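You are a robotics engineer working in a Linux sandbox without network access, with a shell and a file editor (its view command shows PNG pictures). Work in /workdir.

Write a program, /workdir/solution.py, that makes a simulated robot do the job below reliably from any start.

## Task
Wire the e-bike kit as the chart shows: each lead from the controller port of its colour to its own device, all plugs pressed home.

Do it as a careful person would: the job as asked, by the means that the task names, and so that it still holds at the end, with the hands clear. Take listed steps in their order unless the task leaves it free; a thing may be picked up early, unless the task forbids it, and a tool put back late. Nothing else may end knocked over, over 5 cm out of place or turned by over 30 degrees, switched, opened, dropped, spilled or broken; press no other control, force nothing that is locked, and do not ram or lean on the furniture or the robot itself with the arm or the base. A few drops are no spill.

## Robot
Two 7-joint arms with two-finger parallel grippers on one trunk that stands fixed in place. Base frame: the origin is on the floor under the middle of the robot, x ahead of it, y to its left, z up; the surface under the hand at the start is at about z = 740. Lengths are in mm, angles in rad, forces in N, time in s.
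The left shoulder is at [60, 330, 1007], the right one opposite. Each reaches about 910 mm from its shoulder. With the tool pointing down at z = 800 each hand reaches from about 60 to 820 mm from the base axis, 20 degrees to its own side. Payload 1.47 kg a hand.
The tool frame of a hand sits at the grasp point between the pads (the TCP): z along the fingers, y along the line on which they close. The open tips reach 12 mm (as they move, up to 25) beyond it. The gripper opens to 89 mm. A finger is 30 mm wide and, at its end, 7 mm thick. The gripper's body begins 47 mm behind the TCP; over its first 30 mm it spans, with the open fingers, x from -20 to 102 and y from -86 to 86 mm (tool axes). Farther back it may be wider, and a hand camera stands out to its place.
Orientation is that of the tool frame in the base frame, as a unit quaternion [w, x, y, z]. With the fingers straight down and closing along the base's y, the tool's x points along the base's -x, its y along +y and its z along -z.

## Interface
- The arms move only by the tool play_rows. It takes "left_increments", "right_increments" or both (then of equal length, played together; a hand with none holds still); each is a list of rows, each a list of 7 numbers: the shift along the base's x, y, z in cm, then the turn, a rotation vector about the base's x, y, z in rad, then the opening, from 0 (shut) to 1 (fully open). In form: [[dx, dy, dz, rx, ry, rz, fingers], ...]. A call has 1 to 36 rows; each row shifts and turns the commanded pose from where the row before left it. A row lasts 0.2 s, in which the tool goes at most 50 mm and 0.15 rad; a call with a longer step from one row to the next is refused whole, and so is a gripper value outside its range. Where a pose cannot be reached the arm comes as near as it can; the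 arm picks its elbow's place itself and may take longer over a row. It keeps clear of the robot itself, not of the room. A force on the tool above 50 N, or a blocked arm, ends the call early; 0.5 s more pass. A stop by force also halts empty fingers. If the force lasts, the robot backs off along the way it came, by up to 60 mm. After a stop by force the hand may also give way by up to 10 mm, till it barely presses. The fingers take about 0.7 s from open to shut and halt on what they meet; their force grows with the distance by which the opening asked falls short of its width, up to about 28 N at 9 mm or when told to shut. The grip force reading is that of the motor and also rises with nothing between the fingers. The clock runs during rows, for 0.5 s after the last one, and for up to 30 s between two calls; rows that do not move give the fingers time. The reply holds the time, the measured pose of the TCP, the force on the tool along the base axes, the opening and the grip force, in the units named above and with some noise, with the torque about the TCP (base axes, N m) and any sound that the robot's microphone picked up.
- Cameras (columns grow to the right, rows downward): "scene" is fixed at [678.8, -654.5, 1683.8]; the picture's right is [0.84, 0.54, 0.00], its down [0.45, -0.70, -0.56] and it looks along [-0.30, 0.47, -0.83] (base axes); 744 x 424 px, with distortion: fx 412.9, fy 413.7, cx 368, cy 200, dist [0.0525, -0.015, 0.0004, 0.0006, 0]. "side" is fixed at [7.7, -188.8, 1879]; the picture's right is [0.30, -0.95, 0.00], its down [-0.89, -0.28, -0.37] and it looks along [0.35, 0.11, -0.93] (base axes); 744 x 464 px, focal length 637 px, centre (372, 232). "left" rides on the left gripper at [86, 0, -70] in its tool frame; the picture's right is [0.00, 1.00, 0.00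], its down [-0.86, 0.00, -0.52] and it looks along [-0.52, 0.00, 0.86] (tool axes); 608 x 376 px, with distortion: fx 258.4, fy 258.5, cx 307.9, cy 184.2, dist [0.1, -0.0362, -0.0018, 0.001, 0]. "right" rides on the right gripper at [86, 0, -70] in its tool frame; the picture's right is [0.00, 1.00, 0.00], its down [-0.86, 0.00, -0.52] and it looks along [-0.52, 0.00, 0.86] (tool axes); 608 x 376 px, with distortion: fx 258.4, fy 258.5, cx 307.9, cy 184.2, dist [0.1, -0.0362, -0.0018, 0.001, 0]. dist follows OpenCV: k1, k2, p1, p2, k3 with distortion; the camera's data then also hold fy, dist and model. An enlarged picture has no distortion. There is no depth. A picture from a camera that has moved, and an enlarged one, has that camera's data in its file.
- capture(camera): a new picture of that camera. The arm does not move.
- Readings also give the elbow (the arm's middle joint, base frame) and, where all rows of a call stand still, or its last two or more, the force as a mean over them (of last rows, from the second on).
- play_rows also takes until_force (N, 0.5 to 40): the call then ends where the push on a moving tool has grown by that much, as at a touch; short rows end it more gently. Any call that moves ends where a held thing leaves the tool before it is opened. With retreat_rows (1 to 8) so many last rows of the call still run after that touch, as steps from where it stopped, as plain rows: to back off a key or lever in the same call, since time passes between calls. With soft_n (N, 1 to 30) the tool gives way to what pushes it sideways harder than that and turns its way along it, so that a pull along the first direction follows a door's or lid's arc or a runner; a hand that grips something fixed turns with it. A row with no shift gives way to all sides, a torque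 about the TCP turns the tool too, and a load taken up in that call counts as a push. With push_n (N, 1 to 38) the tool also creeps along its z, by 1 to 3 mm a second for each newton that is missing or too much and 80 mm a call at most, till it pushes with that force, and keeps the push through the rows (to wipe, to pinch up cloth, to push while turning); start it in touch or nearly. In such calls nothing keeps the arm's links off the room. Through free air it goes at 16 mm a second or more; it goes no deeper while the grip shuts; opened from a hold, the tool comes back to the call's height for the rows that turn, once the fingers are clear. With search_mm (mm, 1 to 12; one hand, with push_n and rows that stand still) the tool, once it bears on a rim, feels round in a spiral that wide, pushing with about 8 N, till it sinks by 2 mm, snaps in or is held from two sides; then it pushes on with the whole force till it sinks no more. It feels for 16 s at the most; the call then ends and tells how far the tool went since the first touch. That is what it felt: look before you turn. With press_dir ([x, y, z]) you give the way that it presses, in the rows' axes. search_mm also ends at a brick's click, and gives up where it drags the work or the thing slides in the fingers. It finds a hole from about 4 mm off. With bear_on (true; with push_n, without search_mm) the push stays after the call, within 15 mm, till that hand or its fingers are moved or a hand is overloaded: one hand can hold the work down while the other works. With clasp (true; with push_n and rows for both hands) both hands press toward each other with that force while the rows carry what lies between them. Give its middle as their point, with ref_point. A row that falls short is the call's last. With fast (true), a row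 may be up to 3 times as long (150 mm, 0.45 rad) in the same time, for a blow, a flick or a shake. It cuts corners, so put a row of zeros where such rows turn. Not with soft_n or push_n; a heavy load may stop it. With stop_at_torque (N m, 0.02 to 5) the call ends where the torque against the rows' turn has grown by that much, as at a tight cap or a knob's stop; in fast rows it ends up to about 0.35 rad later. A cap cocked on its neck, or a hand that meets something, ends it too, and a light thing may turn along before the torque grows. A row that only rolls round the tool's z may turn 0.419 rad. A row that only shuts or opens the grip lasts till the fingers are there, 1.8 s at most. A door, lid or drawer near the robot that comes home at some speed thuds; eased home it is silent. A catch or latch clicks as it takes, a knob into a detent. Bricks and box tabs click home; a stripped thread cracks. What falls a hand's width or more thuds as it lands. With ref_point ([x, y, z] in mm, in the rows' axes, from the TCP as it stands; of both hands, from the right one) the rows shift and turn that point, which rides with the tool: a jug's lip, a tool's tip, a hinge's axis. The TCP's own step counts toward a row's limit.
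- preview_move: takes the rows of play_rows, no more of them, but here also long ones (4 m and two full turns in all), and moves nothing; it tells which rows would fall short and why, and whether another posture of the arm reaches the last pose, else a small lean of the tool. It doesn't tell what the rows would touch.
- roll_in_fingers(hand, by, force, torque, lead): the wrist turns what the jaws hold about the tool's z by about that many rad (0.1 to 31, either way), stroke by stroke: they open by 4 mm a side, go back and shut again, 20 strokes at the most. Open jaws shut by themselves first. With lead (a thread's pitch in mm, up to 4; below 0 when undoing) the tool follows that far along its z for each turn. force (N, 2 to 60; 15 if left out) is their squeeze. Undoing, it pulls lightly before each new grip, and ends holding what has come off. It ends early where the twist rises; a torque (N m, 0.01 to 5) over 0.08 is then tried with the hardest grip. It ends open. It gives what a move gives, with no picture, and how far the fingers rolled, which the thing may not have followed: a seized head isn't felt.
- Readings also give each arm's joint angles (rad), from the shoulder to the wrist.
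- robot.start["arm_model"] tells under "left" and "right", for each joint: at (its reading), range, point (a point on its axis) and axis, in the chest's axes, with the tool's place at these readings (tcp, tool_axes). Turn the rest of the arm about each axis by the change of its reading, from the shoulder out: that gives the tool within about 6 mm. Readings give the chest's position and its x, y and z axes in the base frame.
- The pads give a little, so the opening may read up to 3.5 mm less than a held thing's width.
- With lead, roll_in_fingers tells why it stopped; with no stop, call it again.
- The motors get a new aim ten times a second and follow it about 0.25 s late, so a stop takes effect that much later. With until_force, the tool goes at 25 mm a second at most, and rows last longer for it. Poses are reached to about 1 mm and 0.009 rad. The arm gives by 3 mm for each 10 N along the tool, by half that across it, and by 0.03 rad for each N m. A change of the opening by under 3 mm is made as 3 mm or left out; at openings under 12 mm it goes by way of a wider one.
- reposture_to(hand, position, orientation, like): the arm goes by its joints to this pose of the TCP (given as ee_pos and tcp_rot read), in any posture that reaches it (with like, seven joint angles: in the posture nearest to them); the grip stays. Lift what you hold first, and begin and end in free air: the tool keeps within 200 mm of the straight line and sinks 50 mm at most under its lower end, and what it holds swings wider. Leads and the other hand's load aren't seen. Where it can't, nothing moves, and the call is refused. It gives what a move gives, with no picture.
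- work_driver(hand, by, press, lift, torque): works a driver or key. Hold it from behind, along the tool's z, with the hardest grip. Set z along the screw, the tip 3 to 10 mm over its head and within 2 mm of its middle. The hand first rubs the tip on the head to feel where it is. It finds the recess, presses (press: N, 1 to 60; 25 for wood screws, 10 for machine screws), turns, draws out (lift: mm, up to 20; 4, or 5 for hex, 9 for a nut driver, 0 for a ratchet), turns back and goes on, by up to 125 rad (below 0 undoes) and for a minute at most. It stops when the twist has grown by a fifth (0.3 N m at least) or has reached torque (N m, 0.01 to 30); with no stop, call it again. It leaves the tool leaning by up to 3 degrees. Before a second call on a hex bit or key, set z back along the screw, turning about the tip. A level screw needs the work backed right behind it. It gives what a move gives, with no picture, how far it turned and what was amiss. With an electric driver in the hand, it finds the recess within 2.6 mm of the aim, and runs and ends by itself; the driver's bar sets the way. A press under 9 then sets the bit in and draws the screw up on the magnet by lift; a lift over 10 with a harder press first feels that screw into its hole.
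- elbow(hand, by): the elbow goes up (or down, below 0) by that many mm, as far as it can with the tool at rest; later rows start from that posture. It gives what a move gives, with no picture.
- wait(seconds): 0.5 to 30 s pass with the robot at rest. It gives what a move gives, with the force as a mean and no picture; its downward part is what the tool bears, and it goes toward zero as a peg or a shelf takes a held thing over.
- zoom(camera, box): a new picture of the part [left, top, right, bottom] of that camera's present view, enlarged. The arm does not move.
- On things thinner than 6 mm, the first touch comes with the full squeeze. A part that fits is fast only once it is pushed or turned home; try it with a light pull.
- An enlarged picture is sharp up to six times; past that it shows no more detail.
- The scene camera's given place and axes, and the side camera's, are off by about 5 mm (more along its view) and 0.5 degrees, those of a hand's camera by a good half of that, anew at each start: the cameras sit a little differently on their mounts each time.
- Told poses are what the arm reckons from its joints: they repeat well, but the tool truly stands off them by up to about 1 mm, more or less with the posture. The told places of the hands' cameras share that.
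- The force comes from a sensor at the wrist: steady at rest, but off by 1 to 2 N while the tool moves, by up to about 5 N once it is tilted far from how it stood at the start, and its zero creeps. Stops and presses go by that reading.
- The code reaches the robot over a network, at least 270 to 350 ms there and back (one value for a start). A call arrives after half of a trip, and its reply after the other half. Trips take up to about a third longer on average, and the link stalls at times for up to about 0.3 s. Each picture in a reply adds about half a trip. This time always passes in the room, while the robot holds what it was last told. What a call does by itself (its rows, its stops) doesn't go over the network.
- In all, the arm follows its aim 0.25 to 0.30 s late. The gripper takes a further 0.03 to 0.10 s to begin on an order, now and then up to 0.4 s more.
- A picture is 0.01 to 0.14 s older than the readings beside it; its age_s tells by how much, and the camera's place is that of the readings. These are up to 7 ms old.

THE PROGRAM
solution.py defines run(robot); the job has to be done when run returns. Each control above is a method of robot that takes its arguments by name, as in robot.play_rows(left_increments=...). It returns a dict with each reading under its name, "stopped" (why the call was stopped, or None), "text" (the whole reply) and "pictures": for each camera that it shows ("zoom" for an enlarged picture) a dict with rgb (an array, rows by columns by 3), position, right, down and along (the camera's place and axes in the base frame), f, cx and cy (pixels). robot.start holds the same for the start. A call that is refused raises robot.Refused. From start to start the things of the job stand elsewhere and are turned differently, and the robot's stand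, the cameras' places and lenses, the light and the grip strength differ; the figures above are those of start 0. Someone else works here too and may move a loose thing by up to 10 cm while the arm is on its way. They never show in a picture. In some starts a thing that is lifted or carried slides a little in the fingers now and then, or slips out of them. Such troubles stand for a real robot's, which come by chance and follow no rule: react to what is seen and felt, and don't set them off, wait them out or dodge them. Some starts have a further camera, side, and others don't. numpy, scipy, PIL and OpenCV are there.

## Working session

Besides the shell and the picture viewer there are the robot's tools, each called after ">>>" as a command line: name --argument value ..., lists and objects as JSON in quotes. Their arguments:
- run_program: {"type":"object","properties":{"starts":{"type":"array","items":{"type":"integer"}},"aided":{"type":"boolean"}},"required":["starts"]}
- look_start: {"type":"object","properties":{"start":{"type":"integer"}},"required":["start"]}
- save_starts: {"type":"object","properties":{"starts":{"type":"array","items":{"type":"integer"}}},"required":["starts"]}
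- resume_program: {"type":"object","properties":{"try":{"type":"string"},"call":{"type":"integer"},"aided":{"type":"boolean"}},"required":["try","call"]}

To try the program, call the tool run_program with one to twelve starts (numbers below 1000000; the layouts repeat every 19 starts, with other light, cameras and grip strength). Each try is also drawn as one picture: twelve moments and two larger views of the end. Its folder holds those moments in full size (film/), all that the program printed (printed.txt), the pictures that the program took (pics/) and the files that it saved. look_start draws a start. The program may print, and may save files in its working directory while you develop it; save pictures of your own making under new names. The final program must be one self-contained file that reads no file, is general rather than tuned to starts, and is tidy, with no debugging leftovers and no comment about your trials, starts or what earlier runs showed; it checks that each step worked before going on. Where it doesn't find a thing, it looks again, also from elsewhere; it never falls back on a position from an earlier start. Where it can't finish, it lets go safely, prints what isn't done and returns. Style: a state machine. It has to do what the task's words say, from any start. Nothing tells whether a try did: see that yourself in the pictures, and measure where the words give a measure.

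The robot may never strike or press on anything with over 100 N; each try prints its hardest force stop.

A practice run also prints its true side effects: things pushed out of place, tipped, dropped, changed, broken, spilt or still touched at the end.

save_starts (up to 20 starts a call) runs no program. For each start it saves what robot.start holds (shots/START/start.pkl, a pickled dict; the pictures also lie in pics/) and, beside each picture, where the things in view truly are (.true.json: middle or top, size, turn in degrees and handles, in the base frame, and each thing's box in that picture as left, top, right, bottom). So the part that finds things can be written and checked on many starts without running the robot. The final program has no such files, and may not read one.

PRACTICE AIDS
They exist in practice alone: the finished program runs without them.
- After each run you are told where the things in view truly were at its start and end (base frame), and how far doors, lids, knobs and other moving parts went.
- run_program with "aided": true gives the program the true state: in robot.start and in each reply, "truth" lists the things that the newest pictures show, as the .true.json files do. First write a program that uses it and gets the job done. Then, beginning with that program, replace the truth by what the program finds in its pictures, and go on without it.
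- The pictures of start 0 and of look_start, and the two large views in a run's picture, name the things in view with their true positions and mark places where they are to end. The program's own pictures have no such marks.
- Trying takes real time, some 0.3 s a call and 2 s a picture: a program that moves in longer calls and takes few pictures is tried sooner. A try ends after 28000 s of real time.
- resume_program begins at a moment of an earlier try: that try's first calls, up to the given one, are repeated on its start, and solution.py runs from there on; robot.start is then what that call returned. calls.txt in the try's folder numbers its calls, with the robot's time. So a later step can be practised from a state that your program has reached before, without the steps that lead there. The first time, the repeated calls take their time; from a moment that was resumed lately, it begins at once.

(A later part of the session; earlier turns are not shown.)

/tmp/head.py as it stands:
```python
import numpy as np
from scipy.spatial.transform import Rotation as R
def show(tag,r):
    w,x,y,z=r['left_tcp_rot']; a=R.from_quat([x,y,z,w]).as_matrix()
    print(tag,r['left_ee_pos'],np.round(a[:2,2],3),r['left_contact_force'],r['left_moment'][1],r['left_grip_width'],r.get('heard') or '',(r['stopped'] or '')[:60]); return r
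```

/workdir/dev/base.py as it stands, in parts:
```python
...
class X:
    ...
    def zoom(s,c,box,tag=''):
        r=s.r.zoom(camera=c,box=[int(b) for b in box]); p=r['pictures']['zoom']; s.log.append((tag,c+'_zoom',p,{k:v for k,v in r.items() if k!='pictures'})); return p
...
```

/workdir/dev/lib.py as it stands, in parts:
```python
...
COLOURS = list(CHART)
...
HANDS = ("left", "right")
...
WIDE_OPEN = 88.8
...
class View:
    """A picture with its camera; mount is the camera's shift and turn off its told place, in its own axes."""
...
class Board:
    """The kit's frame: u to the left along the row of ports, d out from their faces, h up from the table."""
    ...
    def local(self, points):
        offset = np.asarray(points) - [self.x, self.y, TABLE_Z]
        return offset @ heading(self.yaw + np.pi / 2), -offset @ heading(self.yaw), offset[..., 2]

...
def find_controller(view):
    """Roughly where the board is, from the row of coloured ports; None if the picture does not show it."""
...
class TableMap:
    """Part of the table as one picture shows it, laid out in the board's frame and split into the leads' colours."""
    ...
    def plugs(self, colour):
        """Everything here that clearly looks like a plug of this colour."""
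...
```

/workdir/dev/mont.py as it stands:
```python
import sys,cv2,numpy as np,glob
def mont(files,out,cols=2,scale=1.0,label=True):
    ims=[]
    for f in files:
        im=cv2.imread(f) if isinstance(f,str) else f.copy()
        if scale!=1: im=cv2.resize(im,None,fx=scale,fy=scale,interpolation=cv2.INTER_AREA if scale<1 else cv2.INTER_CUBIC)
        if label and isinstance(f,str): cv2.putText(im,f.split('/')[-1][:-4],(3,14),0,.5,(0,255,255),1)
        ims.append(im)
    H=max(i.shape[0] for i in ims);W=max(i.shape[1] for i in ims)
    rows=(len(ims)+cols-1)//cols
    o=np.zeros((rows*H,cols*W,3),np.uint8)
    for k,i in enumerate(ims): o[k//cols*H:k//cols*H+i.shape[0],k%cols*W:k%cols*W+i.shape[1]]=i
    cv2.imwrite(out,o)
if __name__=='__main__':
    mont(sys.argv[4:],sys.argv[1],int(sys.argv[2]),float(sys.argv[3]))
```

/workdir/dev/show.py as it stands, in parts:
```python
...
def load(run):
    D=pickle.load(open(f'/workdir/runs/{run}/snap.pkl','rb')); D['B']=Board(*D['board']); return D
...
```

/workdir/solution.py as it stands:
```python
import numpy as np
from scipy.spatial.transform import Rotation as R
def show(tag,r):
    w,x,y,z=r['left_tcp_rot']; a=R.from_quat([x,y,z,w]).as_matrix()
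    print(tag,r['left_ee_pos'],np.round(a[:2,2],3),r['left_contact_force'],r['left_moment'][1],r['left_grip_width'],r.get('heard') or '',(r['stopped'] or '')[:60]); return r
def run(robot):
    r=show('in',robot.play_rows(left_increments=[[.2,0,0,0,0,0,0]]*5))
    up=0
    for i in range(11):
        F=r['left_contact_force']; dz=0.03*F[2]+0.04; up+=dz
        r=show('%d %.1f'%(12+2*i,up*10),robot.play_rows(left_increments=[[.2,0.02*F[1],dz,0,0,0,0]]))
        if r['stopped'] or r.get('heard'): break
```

```bash
cd /workdir; cat /tmp/head.py - > solution.py <<'E'
def push(robot,r,limit,n=16):
    p0=np.array(r['left_ee_pos']); cmd=p0.copy()
    for i in range(n):
        F=r['left_contact_force']; d=np.array([2.,0.25*F[1],0.25*F[2]+(0.5 if F[0]<-2 else 0)]); cmd+=d
        r=show('%d'%i,robot.play_rows(left_increments=[[*d/10,0,0,0,0]]))
        if r['stopped'] or r.get('heard') or -r['left_contact_force'][0]>limit: break
    back=np.array(r['left_ee_pos'])-cmd
    return show('relax',robot.play_rows(left_increments=[[*back/10,0,0,0,0]]))
def run(robot):
    r=robot.play_rows(left_increments=[[.2,0,0,0,0,0,0]]*3)
    r=push(robot,r,9)
    show('open',robot.play_rows(left_increments=[[0,0,0,0,0,0,.25]]))
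    show('back',robot.play_rows(left_increments=[[-1.2,0,-.15,0,0,0,.25]]*2))
    v=robot.zoom(camera='scene',box=[420,60,540,128]) if 0 else 0
    r=show('shut',robot.play_rows(left_increments=[[0,0,0,0,0,0,0]]))
    r=push(robot,r,32)
    show('open',robot.play_rows(left_increments=[[0,0,0,0,0,0,.25]]))
    show('up',robot.play_rows(left_increments=[[0,0,3,0,0,0,.25]]*3))
E
```

```text
(no output)
```

>>> resume_program --try "013_start9" --call 90

```text
start 9: the program ran to its end; ended at 259 s after 25 calls; force stops 0; side effects: none; picture: runs/016_start9/film.png
truly, at the start (base frame, mm): red lead middle [329.0, 382.0, 743.0]; red plug middle [289.0, 205.0, 747.0], turned 169.0 degrees; red plug middle [355.0, 563.0, 747.0], turned -10.0 degrees; green lead middle [401.0, -209.0, 743.0]; green plug middle [387.0, -27.0, 747.0], turned 3.0 degrees; green plug middle [402.0, -390.0, 747.0], turned -178.0 degrees; white lead middle [414.0, 217.0, 743.0]; white plug middle [395.0, 36.0, 747.0], turned 176.0 degrees; white plug middle [419.0, 399.0, 747.0], turned -3.0 degrees; purple lead middle [258.0, -103.0, 743.0]; purple plug middle [242.0, 78.0, 747.0], turned 3.0 degrees; purple plug middle [258.0, -285.0, 747.0], turned -178.0 degrees; orange lead middle [354.0, -209.0, 743.0]; orange plug middle [349.0, -28.0, 747.0], turned 0.0 degrees; orange plug middle [345.0, -391.0, 747.0], turned 179.0 degrees; yellow lead middle [377.0, 300.0, 743.0]
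truly, at the end (base frame, mm): red lead middle [408.0, 319.0, 761.0]; red plug middle [472.0, 178.0, 776.0], turned -120.0 degrees; red plug middle [466.0, 462.0, 774.0], turned -61.0 degrees; green lead middle [401.0, -209.0, 743.0]; green plug middle [387.0, -27.0, 747.0], turned 3.0 degrees; green plug middle [402.0, -390.0, 747.0], turned -178.0 degrees; white lead middle [414.0, 217.0, 743.0]; white plug middle [395.0, 36.0, 747.0], turned 176.0 degrees; white plug middle [419.0, 399.0, 747.0], turned -3.0 degrees; purple lead middle [258.0, -103.0, 743.0]; purple plug middle [242.0, 78.0, 747.0], turned 3.0 degrees; purple plug middle [258.0, -285.0, 747.0], turned -178.0 degrees; orange lead middle [354.0, -209.0, 743.0]; orange plug middle [349.0, -28.0, 747.0], turned 0.0 degrees; orange plug middle [345.0, -391.0, 747.0], turned 179.0 degrees; yellow lead middle [377.0, 300.0, 743.0]
0 [452.7, 462.0, 796.5] [0.159 0.004] [0.4, 0.0, 0.4] 0.05 14.0  
1 [453.6, 462.2, 796.3] [0.159 0.004] [-2.2, -1.4, 2.1] 0.02 14.0  
2 [454.5, 462.0, 796.4] [0.156 0.002] [-3.3, -1.0, -0.7] 0.12 14.0  
3 [455.6, 462.0, 796.4] [0.154 0.004] [-6.7, -0.3, 1.4] 0.16 14.0  
4 [456.7, 461.9, 796.6] [ 0.15  -0.002] [-6.1, 0.9, -1.6] 0.27 14.0  
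5 [457.3, 462.0, 796.8] [ 0.148 -0.002] [-9.3, 0.2, 0.5] 0.25 14.0  
relax [457.1, 462.0, 796.5] [0.157 0.   ] [-0.6, -0.2, -1.0] 0.1 14.0  
open [457.2, 462.1, 796.5] [0.159 0.   ] [0.4, 0.1, 0.2] 0.06 22.1  
back [433.3, 462.5, 793.8] [0.159 0.   ] [0.5, 0.3, 0.4] 0.02 22.1  
shut [433.3, 462.3, 793.8] [ 0.157 -0.002] [0.2, -0.2, 0.4] 0.02 8.1  
0 [433.4, 462.2, 792.9] [ 0.156 -0.002] [-4.3, -0.2, 1.5] 0.1 8.1  
1 [433.5, 461.9, 793.0] [ 0.148 -0.002] [-6.4, 1.0, -0.5] 0.21 8.1  
2 [433.6, 461.9, 792.6] [ 0.148 -0.002] [-10.2, 0.8, 1.1] 0.16 8.1  
3 [434.3, 461.8, 792.1] [ 0.138 -0.004] [-11.7, 1.2, -2.3] 0.33 8.1  
4 [434.4, 461.9, 792.1] [ 0.136 -0.004] [-15.9, 0.2, 0.1] 0.28 8.1  
5 [434.4, 462.1, 791.2] [ 0.13  -0.004] [-19.3, 0.1, 0.0] 0.36 8.1  
6 [434.8, 462.1, 790.9] [ 0.126 -0.006] [-22.0, 0.6, -1.0] 0.5 8.1  
7 [435.2, 462.0, 790.3] [ 0.122 -0.006] [-24.5, -0.4, 0.3] 0.53 8.1  
8 [436.2, 461.9, 789.8] [ 0.118 -0.006] [-26.1, 1.0, -0.6] 0.58 8.4  
9 [437.0, 462.0, 789.7] [ 0.116 -0.008] [-28.9, 0.3, -0.9] 0.61 8.4  
10 [437.3, 462.0, 789.2] [ 0.112 -0.01 ] [-32.3, -0.6, 0.8] 0.69 8.4  
relax [436.5, 462.1, 788.4] [ 0.156 -0.002] [-1.8, 1.2, 0.5] 0.15 8.4  
open [437.5, 461.4, 788.6] [0.156 0.   ] [0.4, 0.2, 0.3] 0.06 22.4  
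up [437.6, 462.0, 878.9] [ 0.163 -0.004] [0.1, -0.2, 0.3] 0.03 22.4
```

```bash
cd /workdir
python3 - <<'E'
import json,glob,numpy as np,pickle,sys,cv2
sys.path.insert(0,'dev')
from lib import *
from mont import mont
j=json.load(open(glob.glob('shots/0/pics/*scene.true.json')[0]))
print(type(j), (list(j.keys()) if isinstance(j,dict) else j[:2]))
E
```

```text
<class 'dict'> ['time_s', 'things']
```

```bash
cd /workdir; python3 - <<'E'
import json,glob
j=json.load(open(glob.glob('shots/0/pics/*scene.true.json')[0]))
for t in j['things'][:40]: print({k:v for k,v in t.items() if k!='box'})
E
```

```text
{'name': 'red lead', 'centre': [232.0, 217.0, 743.0], 'corners': [[225.0, 56.0, 747.0], [224.0, 378.0, 747.0], [224.0, 378.0, 747.0], [225.0, 56.0, 747.0]], 'top_z': 747.0}
{'name': 'red plug', 'centre': [225.0, 36.0, 747.0], 'size': [14.0, 14.0, 46.0], 'yaw': 180.0, 'tilt': 90, 'foot_top_z': [740.0, 755.0]}
{'name': 'red plug', 'centre': [224.0, 399.0, 747.0], 'size': [14.0, 14.0, 46.0], 'yaw': 0.0, 'tilt': 90, 'foot_top_z': [740.0, 755.0]}
{'name': 'green lead', 'centre': [392.0, -275.0, 743.0], 'corners': [[385.0, -436.0, 747.0], [385.0, -114.0, 747.0], [385.0, -114.0, 747.0], [385.0, -436.0, 747.0]], 'top_z': 747.0}
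{'name': 'green plug', 'centre': [385.0, -93.0, 747.0], 'size': [14.0, 14.0, 46.0], 'yaw': 0.0, 'tilt': 90, 'foot_top_z': [740.0, 755.0]}
{'name': 'green plug', 'centre': [385.0, -457.0, 747.0], 'size': [14.0, 14.0, 46.0], 'yaw': 180.0, 'tilt': 90, 'foot_top_z': [740.0, 754.0]}
{'name': 'white lead', 'centre': [427.0, 135.0, 743.0], 'corners': [[425.0, -26.0, 747.0], [416.0, 296.0, 747.0], [416.0, 296.0, 747.0], [425.0, -26.0, 747.0]], 'top_z': 747.0}
{'name': 'white plug', 'centre': [425.0, -47.0, 747.0], 'size': [14.0, 14.0, 46.0], 'yaw': -179.0, 'tilt': 90, 'foot_top_z': [740.0, 754.0]}
{'name': 'white plug', 'centre': [415.0, 316.0, 747.0], 'size': [14.0, 14.0, 46.0], 'yaw': 2.0, 'tilt': 90, 'foot_top_z': [740.0, 755.0]}
{'name': 'purple lead', 'centre': [246.0, -230.0, 743.0], 'corners': [[252.0, -391.0, 747.0], [226.0, -70.0, 747.0], [226.0, -70.0, 747.0], [252.0, -391.0, 747.0]], 'top_z': 747.0}
{'name': 'purple plug', 'centre': [225.0, -49.0, 747.0], 'size': [14.0, 14.0, 46.0], 'yaw': 5.0, 'tilt': 90, 'foot_top_z': [740.0, 754.0]}
{'name': 'purple plug', 'centre': [253.0, -411.0, 747.0], 'size': [14.0, 14.0, 46.0], 'yaw': -176.0, 'tilt': 90, 'foot_top_z': [740.0, 755.0]}
{'name': 'orange lead', 'centre': [449.0, -374.0, 743.0], 'corners': [[445.0, -535.0, 747.0], [439.0, -213.0, 747.0], [439.0, -213.0, 747.0], [445.0, -535.0, 747.0]], 'top_z': 747.0}
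{'name': 'orange plug', 'centre': [439.0, -192.0, 747.0], 'size': [14.0, 14.0, 46.0], 'yaw': 1.0, 'tilt': 90, 'foot_top_z': [740.0, 754.0]}
{'name': 'orange plug', 'centre': [445.0, -556.0, 747.0], 'size': [14.0, 14.0, 46.0], 'yaw': -179.0, 'tilt': 90, 'foot_top_z': [740.0, 755.0]}
{'name': 'yellow lead', 'centre': [343.0, 283.0, 743.0], 'corners': [[354.0, 443.0, 747.0], [354.0, 443.0, 747.0], [318.0, 123.0, 747.0], [318.0, 123.0, 747.0]], 'top_z': 747.0}
```

```bash
cd /workdir; cat > /tmp/lay.py <<'E'
import json,glob,numpy as np,pickle,sys,cv2
sys.path.insert(0,'dev')
from lib import *
out={}
for L in range(19):
    pl={c:[] for c in COLOURS}; B=None
    for s in (L,L+19):
        st=pickle.load(open(f'shots/{s}/start.pkl','rb'))
        if B is None:
            for cam in ('left','right','side','scene'):
                if cam in st['pictures']: B=B or find_controller(View(st['pictures'][cam]))
            B=Board(round((B.x-484)/50)*50+484.,round((B.y-20)/50)*50+20.,0.)
        for f in glob.glob(f'shots/{s}/pics/*.true.json'):
            for t in json.load(open(f))['things']:
                if t['name'].endswith('plug'):
                    c=t['name'].split()[0]; p=np.array(t['centre'])
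                    if all(np.linalg.norm(p-q)>60 for q in pl[c]): pl[c].append(p)
    for s in (L,L+19):
        st=pickle.load(open(f'shots/{s}/start.pkl','rb'))
        for cam in ('left','right','side','scene'):
            if cam in st['pictures'] and any(len(v)<2 for v in pl.values()):
                m=TableMap(View(st['pictures'][cam]),B,WIDE_OPEN if cam in HANDS else 1e4,(-680,680),(5,300))
                for c in COLOURS:
                    if len(pl[c])<2:
                        for p in m.plugs(c):
                            if len(pl[c])<2 and all(250<np.linalg.norm(p.place-q)<390 for q in pl[c]): pl[c].append(p.place)
    out[L]=(B.x,B.y,{c:[tuple(int(round(float(v))) for v in B.local(p)[:2]) for p in pl[c]] for c in COLOURS})
    print(L,int(B.x),int(B.y),' '.join(c[0]+''.join('(%d,%d)'%p for p in sorted(v,reverse=True)) for c,v in out[L][2].items()),flush=True)
pickle.dump(out,open('dev/layouts.pkl','wb'))
E
python3 /tmp/lay.py
```

```text
0 484 -30 r(429,260)(66,259) w(346,69)(-17,59) g(-63,99)(-427,99) o(-162,45)(-526,39) p(-19,259)(-381,231) y(500,131)(137,174) b(-146,182)(-499,102)
1 534 20 r(442,226)(80,259) w(473,108)(112,83) g(-24,106)(-387,93) o(-9,66)(-372,51) p(17,241)(-344,247) y(316,51)(-30,147) b(-76,261)(-426,179)
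2 534 -30 r(538,184)(180,120) w(496,81)(135,32) g(4,41)(-359,39) o(-90,130)(-445,53) p(-11,270)(-372,235) y(389,179)(41,222) b(-127,191)(-478,224)
3 584 -30 r(397,270)(34,251) w(369,84)(9,36) g(-57,54)(-419,83) o(-5,119)(-369,122) p(-160,214)(-521,178) y(425,170)(76,69) b(-94,210)(-449,204)
4 584 -80 r(502,140)(146,213) w(485,46)(121,34) g(-41,30)(-397,104) o(-120,72)(-479,126) p(-137,221)(-500,195) y(310,41)(-37,114) b(-50,159)(-413,184)
5 634 -380 r(482,210)(125,273) w(378,27)(28,125) g(-94,20)(-457,31) o(5,75)(-355,20) p(-171,221)(-525,141) y(305,159)(-43,121) b(39,175)(-320,254)
6 534 -30 r(361,213)(-1,177) w(416,75)(54,41) g(-89,92)(-445,17) o(-91,128)(-456,125) p(-77,241)(-440,258) y(479,47)(131,138) b(-111,192)(-440,59)
7 534 20 r(525,69)(180,188) w(427,99)(63,99) g(-60,50)(-423,60) o(-6,100)(-366,151) p(-187,216)(-534,126) y(377,157)(28,145) b(-34,226)(-404,188)
8 534 -80 r(514,100)(162,186) w(499,-20)(137,15) g(-103,54)(-466,80) o(-87,259)(-423,136) p(-136,218)(-494,206) y(462,164)(101,142) b(-23,226)(-378,254)
9 484 70 r(493,129)(135,195) w(329,65)(-34,89) g(-97,97)(-460,82) o(-98,135)(-461,139) p(8,242)(-355,226) y(401,110)(48,117) b(-58,183)(-426,186)
10 534 20 r(395,231)(32,247) w(392,88)(48,207) g(-54,72)(-417,51) o(-25,149)(-388,154) p(-136,235)(-498,206) y(526,14)(184,126) b(-101,161)(-463,162)
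11 634 -80 r(512,125)(155,193) w(420,106)(63,41) g(-13,48)(-377,51) o(-132,128)(-495,105) p(-60,270)(-423,280) y(322,149)(-40,135) b(38,158)(-299,32)
12 634 -80 r(519,174)(160,240) w(469,101)(107,64) g(-40,77)(-399,87) o(-146,124)(-502,59) p(26,122)(-323,222) y(400,195)(41,196) b(-48,112)(-393,205)
13 584 -80 r(490,247)(131,188) w(430,116)(68,91) g(-87,93)(-451,70) o(-17,125)(-377,76) p(38,249)(-323,206) y(407,70)(49,46) b(-64,187)(-418,120)
14 534 -30 r(405,272)(43,234) w(407,53)(51,130) g(-67,25)(-425,85) o(-3,58)(-365,30) p(-108,241)(-471,223) y(296,36)(-53,117) b(56,185)(-307,195)
15 634 -80 r(405,232)(42,252) w(324,180)(-27,87) g(-143,94)(-492,-9) o(-113,49)(-476,66) p(-69,230)(-432,224) y(426,34)(69,79) b(27,179)(-328,182)
16 584 20 r(392,240)(29,254) w(505,-8)(145,40) g(21,33)(-339,84) o(-88,44)(-443,122) p(0,169)(-351,262) y(365,117)(3,85) b(-82,178)(-426,274)
17 484 120 r(519,132)(164,180) w(340,59)(-21,16) g(-104,53)(-467,79) o(-37,70)(-397,118) p(-135,230)(-498,233) y(438,119)(81,156) b(-19,257)(-393,270)
18 584 20 r(475,254)(114,210) w(382,93)(19,104) g(-50,53)(-414,63) o(-116,59)(-474,119) p(-67,239)(-430,225) y(406,166)(66,53) b(41,204)(-319,192)
```

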